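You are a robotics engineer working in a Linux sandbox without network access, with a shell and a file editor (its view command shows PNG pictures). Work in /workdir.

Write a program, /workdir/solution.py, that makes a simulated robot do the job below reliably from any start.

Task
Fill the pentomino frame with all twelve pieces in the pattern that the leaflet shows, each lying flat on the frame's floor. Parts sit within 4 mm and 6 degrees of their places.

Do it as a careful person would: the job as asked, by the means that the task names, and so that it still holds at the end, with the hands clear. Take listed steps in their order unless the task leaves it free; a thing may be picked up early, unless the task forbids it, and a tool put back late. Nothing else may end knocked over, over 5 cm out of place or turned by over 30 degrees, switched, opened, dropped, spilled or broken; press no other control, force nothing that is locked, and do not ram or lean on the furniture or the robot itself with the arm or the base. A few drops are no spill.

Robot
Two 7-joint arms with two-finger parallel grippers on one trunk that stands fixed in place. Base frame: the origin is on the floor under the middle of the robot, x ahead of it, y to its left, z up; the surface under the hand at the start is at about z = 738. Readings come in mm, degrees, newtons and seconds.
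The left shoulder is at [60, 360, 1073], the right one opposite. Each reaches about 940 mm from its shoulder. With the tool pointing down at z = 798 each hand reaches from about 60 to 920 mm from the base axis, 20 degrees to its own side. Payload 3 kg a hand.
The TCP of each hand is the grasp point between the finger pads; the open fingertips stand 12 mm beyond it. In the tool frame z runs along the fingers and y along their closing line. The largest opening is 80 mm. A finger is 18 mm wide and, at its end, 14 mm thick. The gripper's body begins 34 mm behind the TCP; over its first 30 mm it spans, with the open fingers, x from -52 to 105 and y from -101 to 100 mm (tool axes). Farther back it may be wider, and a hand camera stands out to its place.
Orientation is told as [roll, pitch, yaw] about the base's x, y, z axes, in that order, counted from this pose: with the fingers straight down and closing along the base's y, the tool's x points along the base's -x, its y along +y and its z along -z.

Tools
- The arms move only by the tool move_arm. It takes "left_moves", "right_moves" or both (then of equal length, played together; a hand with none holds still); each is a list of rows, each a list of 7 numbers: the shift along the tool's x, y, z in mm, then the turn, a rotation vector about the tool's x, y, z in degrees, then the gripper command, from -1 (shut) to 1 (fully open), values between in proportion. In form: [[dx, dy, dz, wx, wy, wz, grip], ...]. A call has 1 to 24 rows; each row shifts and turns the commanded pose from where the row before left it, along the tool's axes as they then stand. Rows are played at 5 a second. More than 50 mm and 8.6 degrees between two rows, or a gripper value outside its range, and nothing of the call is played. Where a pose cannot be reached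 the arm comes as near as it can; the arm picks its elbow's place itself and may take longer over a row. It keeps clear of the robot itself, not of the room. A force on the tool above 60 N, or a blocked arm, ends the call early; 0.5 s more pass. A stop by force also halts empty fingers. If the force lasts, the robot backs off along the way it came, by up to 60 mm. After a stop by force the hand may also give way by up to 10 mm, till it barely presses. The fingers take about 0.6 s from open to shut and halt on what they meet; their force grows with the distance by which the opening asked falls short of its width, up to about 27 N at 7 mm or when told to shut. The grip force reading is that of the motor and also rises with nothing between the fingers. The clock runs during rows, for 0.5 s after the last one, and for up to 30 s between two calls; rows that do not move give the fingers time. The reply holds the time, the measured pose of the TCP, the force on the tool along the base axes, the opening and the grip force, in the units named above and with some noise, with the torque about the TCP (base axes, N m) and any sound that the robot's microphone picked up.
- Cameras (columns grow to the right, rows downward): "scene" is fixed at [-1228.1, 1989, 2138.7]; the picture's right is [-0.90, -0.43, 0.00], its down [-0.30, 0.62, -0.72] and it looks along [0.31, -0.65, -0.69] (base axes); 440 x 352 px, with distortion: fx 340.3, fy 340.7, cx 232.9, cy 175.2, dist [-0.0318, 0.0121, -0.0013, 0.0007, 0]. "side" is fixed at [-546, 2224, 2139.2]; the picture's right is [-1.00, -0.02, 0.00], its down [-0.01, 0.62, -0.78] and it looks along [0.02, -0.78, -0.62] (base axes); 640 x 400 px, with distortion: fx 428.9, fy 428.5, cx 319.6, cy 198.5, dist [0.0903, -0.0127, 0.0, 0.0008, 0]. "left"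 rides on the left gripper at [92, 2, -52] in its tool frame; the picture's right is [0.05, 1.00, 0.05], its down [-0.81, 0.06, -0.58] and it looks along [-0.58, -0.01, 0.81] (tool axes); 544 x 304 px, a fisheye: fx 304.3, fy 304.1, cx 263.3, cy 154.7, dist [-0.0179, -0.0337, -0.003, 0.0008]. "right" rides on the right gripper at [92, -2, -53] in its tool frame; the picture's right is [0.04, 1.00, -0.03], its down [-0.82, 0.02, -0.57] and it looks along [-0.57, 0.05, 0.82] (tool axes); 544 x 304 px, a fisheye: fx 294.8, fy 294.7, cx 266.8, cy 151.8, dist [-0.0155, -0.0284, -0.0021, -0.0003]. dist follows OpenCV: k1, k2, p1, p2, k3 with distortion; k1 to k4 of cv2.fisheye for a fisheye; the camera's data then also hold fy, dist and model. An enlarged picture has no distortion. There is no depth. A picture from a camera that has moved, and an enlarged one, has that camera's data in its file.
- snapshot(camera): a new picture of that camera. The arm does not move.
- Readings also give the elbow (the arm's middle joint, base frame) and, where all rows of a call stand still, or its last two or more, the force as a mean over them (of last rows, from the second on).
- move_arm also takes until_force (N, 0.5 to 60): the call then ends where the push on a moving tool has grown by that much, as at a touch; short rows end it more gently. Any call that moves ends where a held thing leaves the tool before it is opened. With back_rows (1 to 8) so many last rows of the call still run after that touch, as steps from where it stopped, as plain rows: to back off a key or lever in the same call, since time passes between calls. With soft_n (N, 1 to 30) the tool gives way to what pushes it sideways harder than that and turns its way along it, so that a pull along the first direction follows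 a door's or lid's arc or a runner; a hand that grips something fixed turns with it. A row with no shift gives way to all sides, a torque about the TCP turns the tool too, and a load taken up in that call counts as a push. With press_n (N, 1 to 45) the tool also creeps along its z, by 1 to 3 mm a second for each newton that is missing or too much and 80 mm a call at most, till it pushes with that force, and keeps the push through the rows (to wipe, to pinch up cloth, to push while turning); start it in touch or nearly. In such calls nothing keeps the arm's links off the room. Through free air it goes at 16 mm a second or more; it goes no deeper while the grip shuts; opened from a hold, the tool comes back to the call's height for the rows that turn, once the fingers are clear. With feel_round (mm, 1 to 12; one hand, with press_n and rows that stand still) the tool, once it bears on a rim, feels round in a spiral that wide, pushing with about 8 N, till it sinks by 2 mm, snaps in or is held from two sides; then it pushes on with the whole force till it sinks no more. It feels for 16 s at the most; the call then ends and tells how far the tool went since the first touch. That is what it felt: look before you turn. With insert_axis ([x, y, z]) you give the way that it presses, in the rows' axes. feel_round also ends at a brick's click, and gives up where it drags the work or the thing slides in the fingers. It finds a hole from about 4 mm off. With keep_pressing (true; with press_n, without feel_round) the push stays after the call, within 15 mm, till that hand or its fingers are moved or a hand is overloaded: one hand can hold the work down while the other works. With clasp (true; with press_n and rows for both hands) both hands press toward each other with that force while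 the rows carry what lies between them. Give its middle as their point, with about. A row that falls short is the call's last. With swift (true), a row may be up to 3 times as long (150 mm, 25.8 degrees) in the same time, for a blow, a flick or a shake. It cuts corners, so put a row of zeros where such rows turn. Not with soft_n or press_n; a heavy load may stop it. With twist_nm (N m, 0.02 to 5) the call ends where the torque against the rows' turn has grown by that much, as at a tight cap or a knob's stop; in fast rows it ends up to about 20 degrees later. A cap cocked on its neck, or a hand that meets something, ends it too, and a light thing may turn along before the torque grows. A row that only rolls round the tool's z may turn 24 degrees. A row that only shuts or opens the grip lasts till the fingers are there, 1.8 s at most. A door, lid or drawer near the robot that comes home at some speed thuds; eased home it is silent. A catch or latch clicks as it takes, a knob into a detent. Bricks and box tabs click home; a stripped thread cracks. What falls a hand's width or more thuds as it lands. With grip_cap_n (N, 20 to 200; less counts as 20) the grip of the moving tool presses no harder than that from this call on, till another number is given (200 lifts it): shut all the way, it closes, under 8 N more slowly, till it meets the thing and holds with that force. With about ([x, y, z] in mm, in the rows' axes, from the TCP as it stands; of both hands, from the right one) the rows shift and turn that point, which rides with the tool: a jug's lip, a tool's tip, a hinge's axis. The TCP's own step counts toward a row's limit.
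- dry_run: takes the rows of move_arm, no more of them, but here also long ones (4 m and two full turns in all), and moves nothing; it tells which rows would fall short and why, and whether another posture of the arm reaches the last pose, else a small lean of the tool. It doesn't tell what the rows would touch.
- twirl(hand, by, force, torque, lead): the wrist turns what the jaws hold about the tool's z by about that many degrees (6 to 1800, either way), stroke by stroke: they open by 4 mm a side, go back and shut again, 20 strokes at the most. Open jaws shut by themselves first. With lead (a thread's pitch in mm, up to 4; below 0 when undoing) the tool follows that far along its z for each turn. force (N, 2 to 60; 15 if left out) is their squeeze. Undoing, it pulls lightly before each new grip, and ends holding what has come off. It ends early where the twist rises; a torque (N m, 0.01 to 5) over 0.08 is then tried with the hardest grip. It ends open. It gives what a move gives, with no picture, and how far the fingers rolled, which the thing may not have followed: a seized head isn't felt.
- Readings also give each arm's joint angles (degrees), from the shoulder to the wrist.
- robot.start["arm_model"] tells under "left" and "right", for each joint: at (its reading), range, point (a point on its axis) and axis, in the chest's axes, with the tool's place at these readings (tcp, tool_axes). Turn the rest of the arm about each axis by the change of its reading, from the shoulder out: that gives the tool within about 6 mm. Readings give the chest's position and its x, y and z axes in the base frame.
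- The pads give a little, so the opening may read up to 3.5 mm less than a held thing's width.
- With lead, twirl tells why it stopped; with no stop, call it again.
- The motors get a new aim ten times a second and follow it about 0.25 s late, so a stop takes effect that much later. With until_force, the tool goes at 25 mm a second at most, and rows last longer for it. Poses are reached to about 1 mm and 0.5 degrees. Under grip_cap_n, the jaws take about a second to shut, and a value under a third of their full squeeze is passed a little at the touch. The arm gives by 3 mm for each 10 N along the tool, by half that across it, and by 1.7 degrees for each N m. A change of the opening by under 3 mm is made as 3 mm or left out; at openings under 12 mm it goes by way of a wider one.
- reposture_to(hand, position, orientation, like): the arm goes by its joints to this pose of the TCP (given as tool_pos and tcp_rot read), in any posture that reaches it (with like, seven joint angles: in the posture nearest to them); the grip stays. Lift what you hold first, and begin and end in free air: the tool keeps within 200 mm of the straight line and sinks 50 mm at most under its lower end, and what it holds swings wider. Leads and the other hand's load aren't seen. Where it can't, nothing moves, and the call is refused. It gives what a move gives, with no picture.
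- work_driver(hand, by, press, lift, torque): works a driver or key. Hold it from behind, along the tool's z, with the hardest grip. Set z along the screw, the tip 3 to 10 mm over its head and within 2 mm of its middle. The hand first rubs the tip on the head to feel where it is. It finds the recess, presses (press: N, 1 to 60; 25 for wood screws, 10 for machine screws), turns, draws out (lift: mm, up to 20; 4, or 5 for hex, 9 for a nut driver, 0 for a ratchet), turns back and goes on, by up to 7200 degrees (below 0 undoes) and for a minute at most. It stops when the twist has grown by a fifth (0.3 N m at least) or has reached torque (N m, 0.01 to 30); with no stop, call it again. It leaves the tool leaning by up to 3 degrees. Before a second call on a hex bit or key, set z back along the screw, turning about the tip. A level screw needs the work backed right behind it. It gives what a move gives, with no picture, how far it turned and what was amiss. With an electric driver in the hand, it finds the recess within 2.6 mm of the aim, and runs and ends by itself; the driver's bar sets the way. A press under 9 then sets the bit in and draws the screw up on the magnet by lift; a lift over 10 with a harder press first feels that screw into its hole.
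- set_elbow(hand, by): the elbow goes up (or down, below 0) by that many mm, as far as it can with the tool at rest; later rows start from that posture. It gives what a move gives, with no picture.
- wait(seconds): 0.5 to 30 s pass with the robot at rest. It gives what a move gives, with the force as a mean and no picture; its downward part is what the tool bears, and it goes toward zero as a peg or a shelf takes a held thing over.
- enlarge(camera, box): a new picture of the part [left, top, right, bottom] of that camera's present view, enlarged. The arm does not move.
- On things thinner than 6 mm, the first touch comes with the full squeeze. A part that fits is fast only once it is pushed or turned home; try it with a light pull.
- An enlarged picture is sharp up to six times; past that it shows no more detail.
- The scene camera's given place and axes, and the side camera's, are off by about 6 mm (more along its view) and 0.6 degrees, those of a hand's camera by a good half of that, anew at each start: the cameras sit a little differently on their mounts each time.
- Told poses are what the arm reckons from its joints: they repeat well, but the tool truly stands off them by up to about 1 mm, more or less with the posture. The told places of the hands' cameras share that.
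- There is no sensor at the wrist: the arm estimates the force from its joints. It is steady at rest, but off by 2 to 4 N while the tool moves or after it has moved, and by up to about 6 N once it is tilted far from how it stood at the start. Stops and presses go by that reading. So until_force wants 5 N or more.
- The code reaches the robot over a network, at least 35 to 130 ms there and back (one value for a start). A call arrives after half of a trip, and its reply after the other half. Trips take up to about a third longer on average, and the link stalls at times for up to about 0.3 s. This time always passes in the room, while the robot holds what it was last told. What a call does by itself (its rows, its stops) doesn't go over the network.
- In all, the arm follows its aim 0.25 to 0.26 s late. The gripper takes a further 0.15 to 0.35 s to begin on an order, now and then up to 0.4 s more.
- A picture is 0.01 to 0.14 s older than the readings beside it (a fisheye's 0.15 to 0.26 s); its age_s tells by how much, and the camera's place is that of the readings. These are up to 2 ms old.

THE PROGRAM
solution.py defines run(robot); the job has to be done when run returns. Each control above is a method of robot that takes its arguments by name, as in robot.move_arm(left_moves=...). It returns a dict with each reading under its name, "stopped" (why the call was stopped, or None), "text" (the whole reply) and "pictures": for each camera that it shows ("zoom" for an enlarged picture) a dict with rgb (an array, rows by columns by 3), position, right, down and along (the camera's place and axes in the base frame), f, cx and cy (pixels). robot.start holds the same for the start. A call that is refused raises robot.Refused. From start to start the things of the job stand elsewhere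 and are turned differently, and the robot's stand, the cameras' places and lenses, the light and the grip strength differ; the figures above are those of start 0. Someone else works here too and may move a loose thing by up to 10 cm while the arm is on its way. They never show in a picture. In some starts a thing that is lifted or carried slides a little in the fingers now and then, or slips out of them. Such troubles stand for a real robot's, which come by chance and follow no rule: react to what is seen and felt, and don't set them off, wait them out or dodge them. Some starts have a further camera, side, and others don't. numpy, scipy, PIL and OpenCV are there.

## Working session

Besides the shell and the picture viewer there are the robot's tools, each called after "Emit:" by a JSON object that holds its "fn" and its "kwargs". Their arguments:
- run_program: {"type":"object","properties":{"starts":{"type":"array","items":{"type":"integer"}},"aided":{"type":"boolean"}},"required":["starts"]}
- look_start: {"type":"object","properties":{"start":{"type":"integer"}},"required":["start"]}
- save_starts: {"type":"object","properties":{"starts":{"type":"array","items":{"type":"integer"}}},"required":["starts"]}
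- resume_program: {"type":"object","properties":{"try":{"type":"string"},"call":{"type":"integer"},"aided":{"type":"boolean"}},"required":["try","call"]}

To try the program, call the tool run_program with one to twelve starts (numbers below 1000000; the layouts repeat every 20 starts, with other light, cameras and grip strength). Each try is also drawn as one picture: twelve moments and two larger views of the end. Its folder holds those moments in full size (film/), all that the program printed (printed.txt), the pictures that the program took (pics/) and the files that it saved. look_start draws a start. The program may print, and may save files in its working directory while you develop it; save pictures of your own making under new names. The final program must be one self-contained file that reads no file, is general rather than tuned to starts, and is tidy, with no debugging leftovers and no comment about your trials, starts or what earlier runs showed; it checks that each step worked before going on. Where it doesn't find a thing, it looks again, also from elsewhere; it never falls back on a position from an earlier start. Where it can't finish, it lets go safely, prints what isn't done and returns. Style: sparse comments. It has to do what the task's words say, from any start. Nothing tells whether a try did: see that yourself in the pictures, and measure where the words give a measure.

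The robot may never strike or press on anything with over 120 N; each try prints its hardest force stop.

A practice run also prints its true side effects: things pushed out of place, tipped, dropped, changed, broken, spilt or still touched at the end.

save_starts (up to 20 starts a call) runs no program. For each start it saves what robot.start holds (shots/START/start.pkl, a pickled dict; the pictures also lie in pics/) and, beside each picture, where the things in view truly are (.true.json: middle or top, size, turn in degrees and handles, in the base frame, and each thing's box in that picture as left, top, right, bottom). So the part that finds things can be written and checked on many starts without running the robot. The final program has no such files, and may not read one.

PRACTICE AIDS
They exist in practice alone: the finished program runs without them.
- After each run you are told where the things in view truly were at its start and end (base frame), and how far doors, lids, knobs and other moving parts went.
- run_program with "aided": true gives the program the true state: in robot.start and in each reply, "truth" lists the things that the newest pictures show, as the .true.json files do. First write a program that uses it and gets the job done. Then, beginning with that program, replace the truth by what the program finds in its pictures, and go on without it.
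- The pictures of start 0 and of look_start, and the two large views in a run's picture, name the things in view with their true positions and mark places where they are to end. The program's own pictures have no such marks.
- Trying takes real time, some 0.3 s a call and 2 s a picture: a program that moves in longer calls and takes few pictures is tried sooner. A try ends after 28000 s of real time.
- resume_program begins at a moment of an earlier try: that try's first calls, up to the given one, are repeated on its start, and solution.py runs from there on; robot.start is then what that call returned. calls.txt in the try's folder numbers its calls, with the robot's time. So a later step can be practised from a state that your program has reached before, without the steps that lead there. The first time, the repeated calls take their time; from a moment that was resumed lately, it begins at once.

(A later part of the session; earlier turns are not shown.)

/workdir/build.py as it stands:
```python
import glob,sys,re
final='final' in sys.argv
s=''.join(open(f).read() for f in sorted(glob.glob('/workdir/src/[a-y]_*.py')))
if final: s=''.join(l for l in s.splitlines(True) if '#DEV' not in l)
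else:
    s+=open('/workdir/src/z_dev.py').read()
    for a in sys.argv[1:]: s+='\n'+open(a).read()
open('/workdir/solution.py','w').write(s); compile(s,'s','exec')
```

```bash
cd /workdir && cat src/j_plan.py src/k_job.py
```

```text
SWINGS = (0, -10, 10, -20, 20, -32, 32, -44, 44, -56, 56)


class Planner(Scene):
    """Chooses arms, grasps and places."""

    def __init__(self, robot):
        super().__init__(robot)
        self.failed_picks = []

    def tried(self, tool):
        return sum(alike(tool, earlier, 8, 12) for earlier in self.failed_picks)

    def opening_for(self, tool, grasp, solids):
        """The widest opening that fits between the neighbours, and the room that it leaves."""
        for extra in (16, 11, 7):
            opening = min(grasp.width + extra, FULL_OPENING)
            room = clearance(apply(tool, np.vstack([hand_points(opening), finger_points(grasp.width)])), solids)
            if room > 2:
                break
        return opening, room

    def pick_cost(self, arm, tool, grasp, solids):
        if lean_of(tool) > 60 or not arm.reaches(tool):
            return np.inf
        opening, room = self.opening_for(tool, grasp, solids)
        if room < 2:
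            return np.inf
        return (grasp.off_centre + 3 * max(0, 7 - room) + 2 * (grasp.width + 16 - opening)
                + 2 * self.overhang(tool, opening) + max(0, 25 - arm.spare(tool)[0]) + 0.3 * lean_of(tool)
                + 30 * self.tried(tool))

    def direct_plan(self, piece, place):
        """The best arm and grasp for taking a piece from place into the frame in one go."""
        solids, best = self.solids(piece), (100, None)
        for grasp, arm in itertools.product(grasps_of(piece, place, PINCH_DEPTH), self.arms):
            ends = [self.frame @ piece.home @ twin @ grasp.on_piece for twin in piece.symmetries]
            spares = [arm.spare(end)[0] for end in ends if lean_of(end) < 1 and arm.reaches(end, 20)]
            if spares:
                cost = self.pick_cost(arm, place @ grasp.on_piece, grasp, solids) + 0.5 * max(0, 50 - max(spares))
                best = min(best, (cost, (arm, grasp)), key=lambda plan: plan[0])
        return best[1]

    def on_board(self, points):
        return (np.abs(apply(inverse(self.frame), points)[:, :2] / self.size - BOARD_MIDDLE) < BOARD_HALF).all()

    def free_spots(self, piece):
        """Places on the board with room for a piece, those handy for both arms first."""
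        low, high = (BOARD_MIDDLE - BOARD_HALF + 2) * self.size, (BOARD_MIDDLE + BOARD_HALF - 3) * self.size
        spots = apply(self.frame, box_points([*low, self.size / 2], [*high, self.size / 2], 20))
        room = np.min([box_distance(apply(inverse(place), spots), boxes) for place, boxes in self.occluders(piece)], 0)
        far = np.max([np.linalg.norm((spots - arm.shoulder)[:, :2], axis=1) for arm in self.arms], axis=0)
        return [spots[k] for k in np.argsort(np.maximum(far, 720) - 3 * np.minimum(room, 70)) if room[k] > 36]

    def stopovers(self, arm, piece, in_hand, width, pitch):
        """Poses on the board at which an arm can lay down a piece that it holds so."""
        solids, neighbours, hand = self.solids(piece), self.occluders(piece), hand_points(width + 12)
        turns = [tool_rotation(self.ahead() + yaw, pitch) @ in_hand[:3, :3]
                 for yaw in sorted(range(-150, 181, 30), key=abs)]
        for spot, rotation in itertools.product(self.free_spots(piece), turns):
            place = pose(rotation, [*spot[:2], self.frame[2, 3] - (piece.body.corners @ rotation[2]).min()])
            tool, corners = place @ inverse(in_hand), apply(place, piece.body.corners)
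            if (self.on_board(corners) and clearance(corners, neighbours, 20) > 16 and arm.reaches(tool, 12)
                    and not self.overhang(tool, width) and clearance(apply(tool, hand), solids) > 2):
                yield place

    def stopover_plan(self, piece, place):
        """The best (cost, arm, grasp) for laying a piece elsewhere, tipped toward its proper side."""
        solids, plans = self.solids(piece), []
        for depth in (FIRM_DEPTH, PINCH_DEPTH):
            for grasp, arm in itertools.product(grasps_of(piece, place, depth, SWINGS), self.arms):
                cost = self.pick_cost(arm, place @ grasp.on_piece, grasp, solids) + 4 * (FIRM_DEPTH - depth)
                if np.isfinite(cost):
                    plans += [(cost + more, arm, grasp, pitch)
                              for more, pitch in layings(piece, inverse(grasp.on_piece), grasp.width)[:12:5]]
        for cost, arm, grasp, pitch in sorted(plans, key=lambda plan: plan[0])[:40]:
            if next(self.stopovers(arm, piece, inverse(grasp.on_piece), grasp.width, pitch), None) is not None:
                return cost, arm, grasp
        return np.inf, self.nearer_first(place[:3, 3])[0], None

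    def resting_places(self, hold):
        """Places for laying down a held piece; first those from which it is soonest home."""
        piece = hold.piece
        for _, pitch in layings(piece, hold.in_hand, hold.width)[::5]:
            places = list(itertools.islice(self.stopovers(hold.arm, piece, hold.in_hand, hold.width, pitch), 150))
            if places and piece.flips_needed(places[0][2, :3]):
                yield min(places[:24:3], key=lambda place: self.stopover_plan(piece, place)[0])
            else:
                yield from (place for place in places if self.direct_plan(piece, place))
            yield from places

    def push_plan(self, piece):
        """An arm, its pose with the shut fingers behind a piece, and a push toward more room or nearer by."""
        solids, neighbours = self.solids(piece), self.occluders(piece)
        middle, corners = piece.place[:3, 3], apply(piece.place, piece.body.corners) + 3 * UP
        needed = min(2.5, clearance(corners, neighbours) - 0.5)

        def cost(shift):
            far = min(np.linalg.norm((middle + shift - arm.shoulder)[:2]) for arm in self.arms)
            behind = apply(inverse(self.frame), middle + shift)[1]
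            return (max(far, 750) + max(behind, 140) + 0.1 * np.linalg.norm(shift)
                    + 100 * (not self.on_board(corners + shift)) - 2 * clearance(corners + shift, neighbours, 25))

        def free(arm, tool):
            return arm.reaches(tool, 6) and clearance(apply(tool, SHUT_HAND), solids) > 2.5

        shifts = []
        for way in range(0, 360, 15):
            steps = (length * yawed(way)[:, 0] for length in range(10, 71, 10))
            steps = list(itertools.takewhile(lambda s: clearance(corners + s, neighbours) > needed, steps))
            shifts += sorted(steps, key=cost)[:1]
        choices = itertools.product(shifts, (0, -10, 10, -20, 20, -32, 32))
        for shift, aside in sorted(choices, key=lambda choice: cost(choice[0]) + 2 * abs(choice[1])):
            way = unit(shift)
            line = middle + aside * np.cross(UP, way) + np.arange(-70, 40, 2.0)[:, None] * way
            if clearance(line, [(piece.place, piece.body.boxes)]) > -3:
                continue
            for pitch, yaw in itertools.product((0, -15, -28, 36, 46), (0, -10, 10, -20, 20, -45, 45, -90, 90)):
                tool = fingertips_at(np.zeros(3), tool_rotation(self.ahead() + yaw + 180 * (pitch > 0), pitch))
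                fingers = apply(inverse(piece.place), apply(tool, finger_points(0)) + line[:, None])
                tool = shifted(tool, line[np.argmax(box_distance(fingers, piece.body.boxes).min(1) < 6.5)])
                for arm in self.nearer_first(middle):
                    if not self.tried(tool) and all(free(arm, shifted(tool, k / 7 * shift)) for k in range(8)):
                        return arm, tool, shift + 4 * way
        return None

    def shove_plan(self, astray):
        """A push, as above, that takes a piece on the frame's floor homeward, if need be by way of others."""
        solids, options = self.solids(), []
        wanted = unit((astray.home - astray.seat)[:3, 3])
        for piece in self.seated():
            for centre, side in itertools.product(piece.centres, SIDES):
                face, face_at_home = (apply(t, centre + np.r_[side, 0] * self.size / 2) for t in (piece.seat, piece.home))
                inward = -piece.seat[:3, :2] @ side
                depth = (face_at_home - face) @ inward
                aside = abs(np.cross(astray.seat[:3, 3] - face, inward)[2])
                if depth > 0.8 and (piece is astray or inward @ wanted > 0.3):
                    options.append((depth * (1.5 + inward @ wanted) - 0.04 * aside, face, inward, min(depth, 10)))
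        for _, face, inward, depth in sorted(options, key=lambda option: -option[0]):
            tips, way = self.at(*(face - 13 * inward)[:2], WALL_TOP * self.size + 2.5), self.frame[:3, :3] @ inward
            for half_turn, arm in itertools.product((0, 180), self.nearer_first(tips)):
                tool = fingertips_at(tips, tool_rotation(np.degrees(np.arctan2(way[1], way[0])) + half_turn))
                if arm.reaches(tool, 20) and not self.tried(tool) and clearance(apply(tool, SHUT_HAND), solids) > 2:
                    return arm, tool, (4.3 + depth) * way
        return None

    def crowding(self, piece, needed):
        """The seated pieces that reach into a piece's gap, if they leave less room than needed; worst first."""
        solids = [(p.seat, p.body.boxes) for p in self.seated()]
        if side_gaps(piece, roomiest(piece, solids), solids).min() > needed:
            return []
        gaps = {other: side_gaps(piece, piece.home, [solid]).min() for other, solid in zip(self.seated(), solids)}
        return sorted((other for other in gaps if gaps[other] <= needed), key=gaps.get)

    def leeway(self, piece):
        """Which way from its home a piece keeps clear of the wall, and which way it is best left.

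        It is left so as to widen the gap for each later piece that goes between it and another.
        """
        inside = set(itertools.product(range(COLUMNS), range(ROWS)))
        off_wall = -sum((np.array(side) for side in SIDES if piece.beside(side) - inside), np.zeros(2))
        filled = {cell for other in self.seated() for cell in other.cells}
        aside = np.zeros(2)
        for later in self.pieces:
            if later.seat is None and later is not piece:
                for dx, dy in SIDES:
                    if later.beside((dx, dy)) & set(piece.cells) and later.beside((-dx, -dy)) & filled:
                        aside += (dx, dy)
                filled |= set(later.cells)
        return np.r_[off_wall, 0], np.r_[np.sign(aside), 0]


TOUCH = 6.0
NUDGES = ((0, 0, 0), (0.5, 0.5, 0), (-0.5, -0.5, 0), (0.9, -0.9, 0), (-0.9, 0.9, 0))
TRIES = 8
SETBACKS = 36


class Job(Planner):
    """Moves the pieces."""

    def pick(self, arm, piece, grasp):
        tool = piece.place @ grasp.on_piece
        arm.opening, _ = self.opening_for(tool, grasp, self.solids(piece))
        self.travel(arm, tool @ pose(None, [0, 0, -22]), rest=2)
        if abs(arm.width - arm.opening) > 2:
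            arm.set_fingers(arm.opening)
        view = self.view(arm, apply(piece.place, 1.3 * piece.body.corners))
        fit = fit_edges([view], piece.body, piece.place, CLOSE[1:], (2, 2, 2, 0.5, 0.5, 2), self.occluders(piece))
        trace("above", fit.support, fit.count, offset(inverse(piece.place) @ fit.place))  #DEV
        if fit.support < 0.5 or not alike(fit.place, piece.place, 4, 6):
            raise Setback("it is not under the fingers")
        self.failed_picks.append(tool)
        arm.go(tool, step=5, until_force=10)
        arm.set_fingers(0)
        trace("pick", piece.name, arm.hand, arm.width - grasp.width, "w", grasp.width, "lean", lean_of(tool))  #DEV
        if not -4 < arm.width - grasp.width < 1.5:
            raise Setback("the fingers did not close on it")
        in_hand = inverse(grasp.on_piece)
        in_hand[[0, 2], 3] = (inverse(arm.tool) @ piece.place)[[0, 2], 3]
        self.held, piece.place = Hold(arm, piece, in_hand), None
        arm.go(shifted(arm.aim, 25 * UP), step=13, rest=1)
        self.measure_held()
        self.failed_picks.pop()

    def measure_held(self):
        """Measures how the piece sits in the fingers, in which it may have slid or swung."""
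        hold = self.held
        if abs(hold.arm.width - hold.width) > 4:
            hold.slack = 35.0
            raise Setback("it slipped in the fingers")
        body = hold.piece.body
        view = self.view(hold.arm, apply(hold.place(), 1.35 * body.corners))

        def fitted(slide, swing):
            freedom = np.r_[5, 5, 5, np.clip(np.abs(hold.in_hand[1, :3]).round() * swing, 0.3, None)]
            return fit_edges([view], body, view.tool @ slide @ hold.in_hand, (3, 2, 1.2, 0.7, 0.5), freedom,
                             self.occluders())

        fit, swung = fitted(np.eye(4), 0), fitted(np.eye(4), 10)
        if swung.support > fit.support + 0.02 or not alike(fit.place, swung.place, 2, 1):
            fit = swung
        if fit.support < SURE:
            slides = [pose(None, [x, 0, z + 8]) @ pose(turn([0, swing, 0])) @ pose(None, [0, 0, -8])
                      for x in (0, -6, 6) for z in (0, 4, -5) for swing in (0, -10, 10, -22, 22, -40, 40)]
            best = max((fitted(slide, 10) for slide in slides), key=by_support)
            fit = best if best.support > fit.support + 0.1 else fit
        trace("held", fit.support, fit.count, offset(inverse(view.tool) @ fit.place @ inverse(hold.in_hand)), "swing", offset(inverse(view.tool) @ swung.place @ inverse(hold.in_hand))[4])  #DEV
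        if fit.support < 0.5:
            hold.slack = 35.0
            raise Setback("it is not seen in the fingers")
        hold.in_hand, hold.slack = inverse(view.tool) @ fit.place, 0.0

    def let_go(self, arm, extra):
        arm.set_fingers(arm.width + extra)
        if self.held:
            self.held.piece.place, self.held = self.held.place(), None
        arm.move(arm.aim @ pose(None, [0, 0, -22]), step=12)

    def lay_down(self):
        hold, taken = self.held, []
        for place in self.resting_places(hold):
            if any(alike(place, other, 70, 181) for other in taken):
                continue
            trace("lay", told(self, hold.piece, place), "lean", lean_of(hold.tool_for(place)))  #DEV
            self.travel(hold.arm, hold.tool_for(place, 25 + hold.slack), step=35)
            hold.arm.move(hold.tool_for(place, -0.5), step=4, until_force=8)
            if hold.slack or hold.place()[2, 3] < place[2, 3] + 8:
                return self.let_go(hold.arm, 10)
            self.stale = True
            taken.append(place)
            self.measure_held()
        raise Setback("there is no room to lay it down")

    def lower(self, place, height):
        """Lowers the held piece gently to a height over a place. False if it meets something."""
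        hold = self.held
        hold.arm.move(hold.tool_for(place, height), step=3, until_force=TOUCH)
        trace("lower", height, offset(inverse(shifted(place, height * UP)) @ hold.place())[[0, 1, 2, 5]])  #DEV
        return hold.place()[2, 3] < place[2, 3] + height + 1.0

    def line_up(self, entry, neighbours):
        """Brings the held piece just above its gap. Returns the aim at which it lines up best."""
        hold, aim = self.held, entry
        room = side_gaps(hold.piece, entry, neighbours).min()
        for attempt in range(8):
            # The arm ignores very small steps, so each correction is a fresh approach from above.
            hold.arm.go(hold.tool_for(aim, self.size + 6.5), hold.tool_for(aim, self.size + 1.5), step=3)
            now = levelled(hold.place(), entry[2, 3])
            if side_gaps(hold.piece, now, neighbours).min() > 0.9 or alike(now, entry, 0.25, 0.25):
                break
            if abs(side_gaps(hold.piece, now, neighbours).min() - room) < 0.15 + 0.03 * attempt:
                break
            off = inverse(now) @ entry
            aim = aim @ pose(yawed(0.7 * yaw_of(off)), 0.6 * off[:3, 3])
        trace("lineup", attempt, "room", room, "gap", side_gaps(hold.piece, now, neighbours).min(), offset(inverse(entry) @ now)[[0, 1, 5]], "depth", hold.depth())  #DEV
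        return aim

    def frame_under_hand(self):
        """The frame's pose as the camera sees it beside the held piece, so that both share its errors."""
        view = self.view(self.held.arm)
        view.carried = [(self.held.place(), self.held.piece.body.boxes + [[-1.5], [1.5]])]
        fit = fit_edges([view], self.assembly(), self.frame, (2.5, 1.5, 1, 0.7, 0.5), (0.7, 0.7, 0.3, 0.03, 0.03, 0.2))
        trace("hover", fit.support, fit.count, offset(inverse(self.frame @ self.held.piece.home) @ fit.place @ self.held.piece.home))  #DEV
        if fit.support < 0.5:
            raise Setback("the frame does not look as it did")
        return fit.place

    def turn_for_frame(self):
        """Of the ways round in which the held piece fits its home, takes the easiest for the arm."""
        hold = self.held

        def ease(twin):
            tool = self.frame @ hold.piece.home @ twin @ inverse(hold.in_hand)
            return lean_of(tool) < 45, min(hold.arm.spare(tool)[:2])

        hold.in_hand = hold.in_hand @ inverse(max(hold.piece.symmetries, key=ease))

    def insert(self):
        """Puts the held piece in its place.

        The pieces stand higher than the wall. So it first goes down beside its neighbours,
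        then slides over the wall against them, and only then goes down past the wall.
        """
        hold = self.held
        arm, piece = hold.arm, hold.piece
        self.turn_for_frame()
        seated = [(p.seat, p.body.boxes) for p in self.seated()]
        entry = roomiest(piece, seated)
        off_wall, aside = self.leeway(piece)
        wall = (WALL_TOP - FLOOR) * self.size
        trace("entry", offset(inverse(piece.home) @ entry)[[0, 1, 5]], off_wall[:2], aside[:2], "yaw", lean_and_yaw(hold.tool_for(self.frame))[1] - self.ahead())  #DEV
        for attempt, nudge in enumerate(NUDGES):
            self.travel(arm, hold.tool_for(self.frame @ entry, self.size + 9), step=35, rest=2)
            self.measure_held()
            if lean_of(hold.tool_for(self.frame)) > 6 or not 2.5 < hold.depth() < wall - 1.5:
                return self.lay_down()
            frame = self.frame_under_hand()
            aim = self.line_up(frame @ shifted(entry, nudge), [(frame @ seat, boxes) for seat, boxes in seated])
            past_wall = frame @ shifted(piece.home, np.where(off_wall, off_wall * min(0.4 + 0.4 * attempt, 1), 1.2 * aside))
            seat = frame @ shifted(piece.home, aside * np.where(aside * off_wall < 0, 0.7, 1.2))
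            fingers = apply(hold.tool_for(seat), np.vstack([finger_points(hold.width + e) for e in (0, 8)]))
            lowest = 0.4 if clearance(fingers, self.seated_solids()) > 1 else hold.depth() + 0.6
            if not self.lower(aim, wall + 3):
                continue
            arm.move(hold.tool_for(past_wall, wall + 1.5), step=3, until_force=12)
            if self.lower(past_wall, max(lowest + 1, 5)):
                break
        else:
            piece.stuck = True
            raise Setback("it did not go in")
        arm.move(hold.tool_for(seat, lowest), step=3, rest=1, until_force=10)
        self.measure_held()
        trace("home", offset(inverse(frame @ piece.home) @ hold.place()))  #DEV
        if not alike(hold.place(), shifted(seat, lowest * UP), 3, 5):
            raise Setback("it caught on an edge")
        self.let_go(arm, 6)
        piece.place = self.frame @ levelled(inverse(frame) @ piece.place, piece.home[2, 3])
        self.press_home(arm, piece, lean_and_yaw(arm.tool)[1])

    def touch(self, arm, tool):
        """Sets the shut fingertips down at a pose. Returns how far above it they met something."""
        if not alike(arm.aim, shifted(tool, 25 * UP), 30, 10):
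            self.travel(arm, shifted(tool, 25 * UP))
        arm.set_fingers(0)
        arm.move(shifted(tool, 14 * UP), step=5, until_force=10)
        arm.move(shifted(tool, -4 * UP), step=3, until_force=TOUCH)
        trace("touch", arm.tool[2, 3] - tool[2, 3])  #DEV
        return arm.tool[2, 3] - tool[2, 3]

    def press_home(self, arm, piece, yaw):
        """Feels whether a piece lies on the frame's floor, rubs it down if not, and looks at it."""
        tool = fingertips_at(piece.top_faces(self.frame @ piece.home)[0], tool_rotation(yaw))
        height = self.touch(arm, tool)
        if height > 1.8:
            pressed = shifted(arm.tool, -1.5 * UP)
            arm.move(pressed, *[shifted(pressed, 2 * self.frame[:3, :2] @ side) for side in SIDES], pressed, step=2)
            arm.move(shifted(pressed, 16 * UP), step=8)
            height = self.touch(arm, tool)
        arm.move(shifted(arm.tool, 20 * UP), step=12)
        if height > 1.8:
            raise Setback("it does not lie on the frame's floor")
        self.seat(piece)
        self.failed_picks.clear()
        self.inspect(arm)

    def push(self, arm, tool, shift, force=10):
        """Pushes sideways with the shut fingers. Returns how far they went."""
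        arm.opening = 0.0
        self.travel(arm, shifted(tool, 25 * UP), rest=1)
        arm.set_fingers(0)
        self.failed_picks.append(tool)
        trace("push", arm.hand, tool[:3, 3], shift, "lean", lean_of(tool))  #DEV
        arm.go(tool, step=5, until_force=8)
        arm.move(shifted(tool, shift), step=5, until_force=force)
        gone = arm.tool[:3, 3] - tool[:3, 3]
        clear = shifted(arm.aim, -4 * unit(shift))
        arm.move(clear, shifted(clear, 25 * UP), step=12)
        return gone

    def plan(self, piece, homeward):
        """The arm, the grasp or None, and whether that grasp takes the piece into the frame."""
        direct = homeward and self.direct_plan(piece, piece.place)
        return (*direct, True) if direct else (*self.stopover_plan(piece, piece.place)[1:], False)

    def advance(self, piece, homeward):
        """Takes a piece one step on: into the frame if wanted and possible, else to a better place."""
        arm, grasp, _ = self.plan(piece, homeward)
        yaw = lean_and_yaw(piece.place @ grasp.on_piece)[1] if grasp else self.ahead()
        if not self.look_closely(arm, piece, yaw + 50 * (piece.tries % 3 == 2)):
            piece.not_at.append(piece.place)
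            raise Setback("it is not where it was seen")
        arm, grasp, direct = self.plan(piece, homeward)
        off = inverse(piece.home) @ self.seat_of(piece)
        in_gap = np.linalg.norm(off[:2, 3]) < 3.3 and alike(off, np.eye(4), 12, 15)
        on_floor = alike(off, levelled(off, 0), 1.5, 3)
        if in_gap and (on_floor or not grasp or piece.tries % 2):
            self.press_home(self.nearer_first(piece.place[:3, 3])[0], piece, self.ahead())
        elif direct:
            self.pick(arm, piece, grasp)
            self.insert()
        elif grasp:
            self.pick(arm, piece, grasp)
            self.lay_down()
        elif on_floor and alike(off, np.eye(4), 30, 28):
            self.seat(piece)
        elif plan := self.push_plan(piece):
            piece.place = shifted(piece.place, self.push(*plan) * [0.8, 0.8, 0])
        else:
            raise Setback("it cannot be gripped where it lies")

    def free_hands(self):
        """After a setback, puts down whatever is still in the fingers."""
        for arm in self.arms:
            if arm.opening > 0:
                continue
            for _ in range(3):
                arm.move(rest=2)
                if self.held is None or arm.width < 8:
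                    break
                try:
                    self.lay_down()
                except Setback as setback:
                    print(f"Laying a piece down failed: {setback}")
            if arm.opening == 0 and arm.width >= 8:
                if self.held:
                    arm.move(shifted(arm.aim, -150 * UP), step=5, until_force=8)
                self.let_go(arm, 10)
            elif self.held and self.held.arm is arm:
                self.held.piece.last_place, self.held = self.held.place(), None

    def make_room(self, piece):
        """Pushes home the seated pieces that have strayed or that crowd this piece's gap."""
        for _ in range(5):
            astray = [p for p in self.seated() if not p.is_home()]
            if piece.seat is None and not astray:
                astray = self.crowding(piece, 0.3 if piece.stuck else -0.1)
            plan = next(filter(None, map(self.shove_plan, astray)), None)
            if plan is None or self.stale:
                return
            self.push(*plan, force=15)
            self.inspect(plan[0])

    def work_on(self, piece):
        if self.stale or piece.place is None:
            self.survey()
            self.inspect(self.nearer_first(self.frame[:3, 3])[0])
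        self.make_room(piece)
        if piece.is_home() or self.stale:
            return
        piece.seat = None
        if piece.place is None:
            piece.tries += 3
            raise Setback("it was not found")
        blocking = self.lying_over(piece, self.frame @ piece.home)
        self.advance(blocking[0] if blocking else piece, not blocking)

    def fill(self):
        setbacks = 0
        for limit in (TRIES, 2 * TRIES):
            while setbacks < SETBACKS and (waiting := [p for p in self.pieces if not p.is_home() and p.tries < limit]):
                try:
                    self.work_on(waiting[0])
                except Setback as setback:
                    print(f"Piece {waiting[0].name}: {setback}")
                    setbacks += 1
                    self.stale = True
                    self.free_hands()
                waiting[0].tries += 1
            for arm in self.arms:
                arm.out_of_reach.clear()

    def prepare(self):
        for _ in range(3):
            try:
                self.search_frame()
                self.measure_frame()
                self.read_leaflet()
                return
            except Setback as setback:
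                print(f"Getting ready failed: {setback}")


def run(robot):
    job = Job(robot)
    try:
        job.prepare()
        job.fill()
    except robot.Refused as refusal:
        print(f"The robot refused a call: {refusal}")
        job.free_hands()
    for arm in job.arms:
        job.park(arm)
    left = [piece.name for piece in job.pieces if not piece.is_home()] if job.pieces else list(SHAPES)
    print(f"Not done: pieces {', '.join(left)} are not in their places." if left else "All twelve pieces are in place.")
```

```bash
cd /workdir && python3 build.py && cat src/z_dev.py && cat dev/res.py && cp -r src /tmp/src_015
```

```text
import pickle, time, builtins, traceback
_COL = dict(L='brown', N='orange', U='blue', X='yellow', F='pink', T='teal', Z='green', P='beige', V='purple', W='red', I='black', Y='cream')
_S = dict(n=0, log=None, truth={}, t=0)
def _fmt(x):
    if isinstance(x, np.ndarray): return '[' + ' '.join('%.2f' % v for v in x.ravel()) + ']'
    if isinstance(x, (float, np.floating)): return '%.2f' % x
    return str(x)
def trace(*a, quiet=False):
    if not quiet: builtins.print(_S['n'], *map(_fmt, a), file=_S['log'], flush=True)
def print(*a):
    trace('!!', *a)
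    if not str(a[0]).startswith(('Piece', 'Laying')): builtins.print(*a)
def offset(t): return np.r_[t[:3, 3], turn_of(t)]
def told(job, pc, X):
    if X is None: return None
    c = np.array(pc.cells, float); off = np.r_[(c.min(0) + c.max(0)) / 2 - c.mean(0), 0] * pc.size
    return '(%.0f %.0f %.0f) yaw %.0f tilt %.0f' % (*apply(X, off), yaw_of(X), angle_between(X[:3, 2], UP))
class _Rec:
    def __init__(s, robot):
        s.r = robot; s.start = robot.start; s.Refused = robot.Refused; s.calls = []
    def __getattr__(s, name):
        def f(**k):
            _S['n'] += 1
            try: r = getattr(s.r, name)(**k)
            except s.Refused as e:
                _S['n'] -= 1; trace('!! REFUSED', name, e); raise
            s.calls.append((name, k, r))
            _S['t'] = r.get('t', _S['t'])
            odd = [l for l in r['text'].split('\n') if not l.startswith(('left_', 'right_', 'chest', 't:')) and 'joints allow' not in l and 'times; it has' not in l and 'so far' not in l and not (name == 'set_elbow' and l.endswith('row 1')) and 'as much as was asked' not in l]
            if odd: trace("   >", " | ".join(odd).replace("the force on the tool changed by as much as was asked; the commanded pose now lies on the row\x27s line, as far along as the tool got", "TOUCH")[:260])
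            return r
        return f
_run = run
def run(robot):
    _S['log'] = open('log.txt', 'w'); rec = _Rec(robot); t = time.time(); c = time.process_time()
    try:
        globals().get('_test', _run)(rec)
    except Exception:
        trace('CRASH', traceback.format_exc()); raise
    finally:
        trace('end: real', time.time() - t, 'cpu', time.process_time() - c, 'sim', _S['t'])
        pickle.dump((robot.start, rec.calls), open('rec.pkl', 'wb'))
import sys,glob,re,pickle,numpy as np
for d in sorted(glob.glob('/workdir/runs/%s_*'%sys.argv[1])):
    L=open(d+'/log.txt').read().splitlines()
    extra=''
    if len(sys.argv)<3:
        st,C=pickle.load(open(d+'/rec.pkl','rb')); R=[r for _,_,r in C if 'left_elbow' in r]
        extra='elbow %.0f %.0f'%(max(r['left_elbow'][1] for r in R),min(r['right_elbow'][1] for r in R))
        extra+=' '+' '.join('%s %d'%(k,sum(l.split()[1:2]==[k] for l in L)) for k in ('entry','hover','lay','push','elbow','untwist'))
        extra+=' '+' '.join(l for l in R[-1]['text'].split('\n') if 'so far' in l)
    print('==',d.split('/')[-1],re.sub(r'\.\d+','',L[-1]),extra); k=0
    for l in L:
        if re.search(sys.argv[2] if len(sys.argv)>2 else '!! (?!All)|CRASH|Error|leant|limit',l):
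            k+=1
            if k<12 or len(sys.argv)>2: print('  ',l[:150])
```

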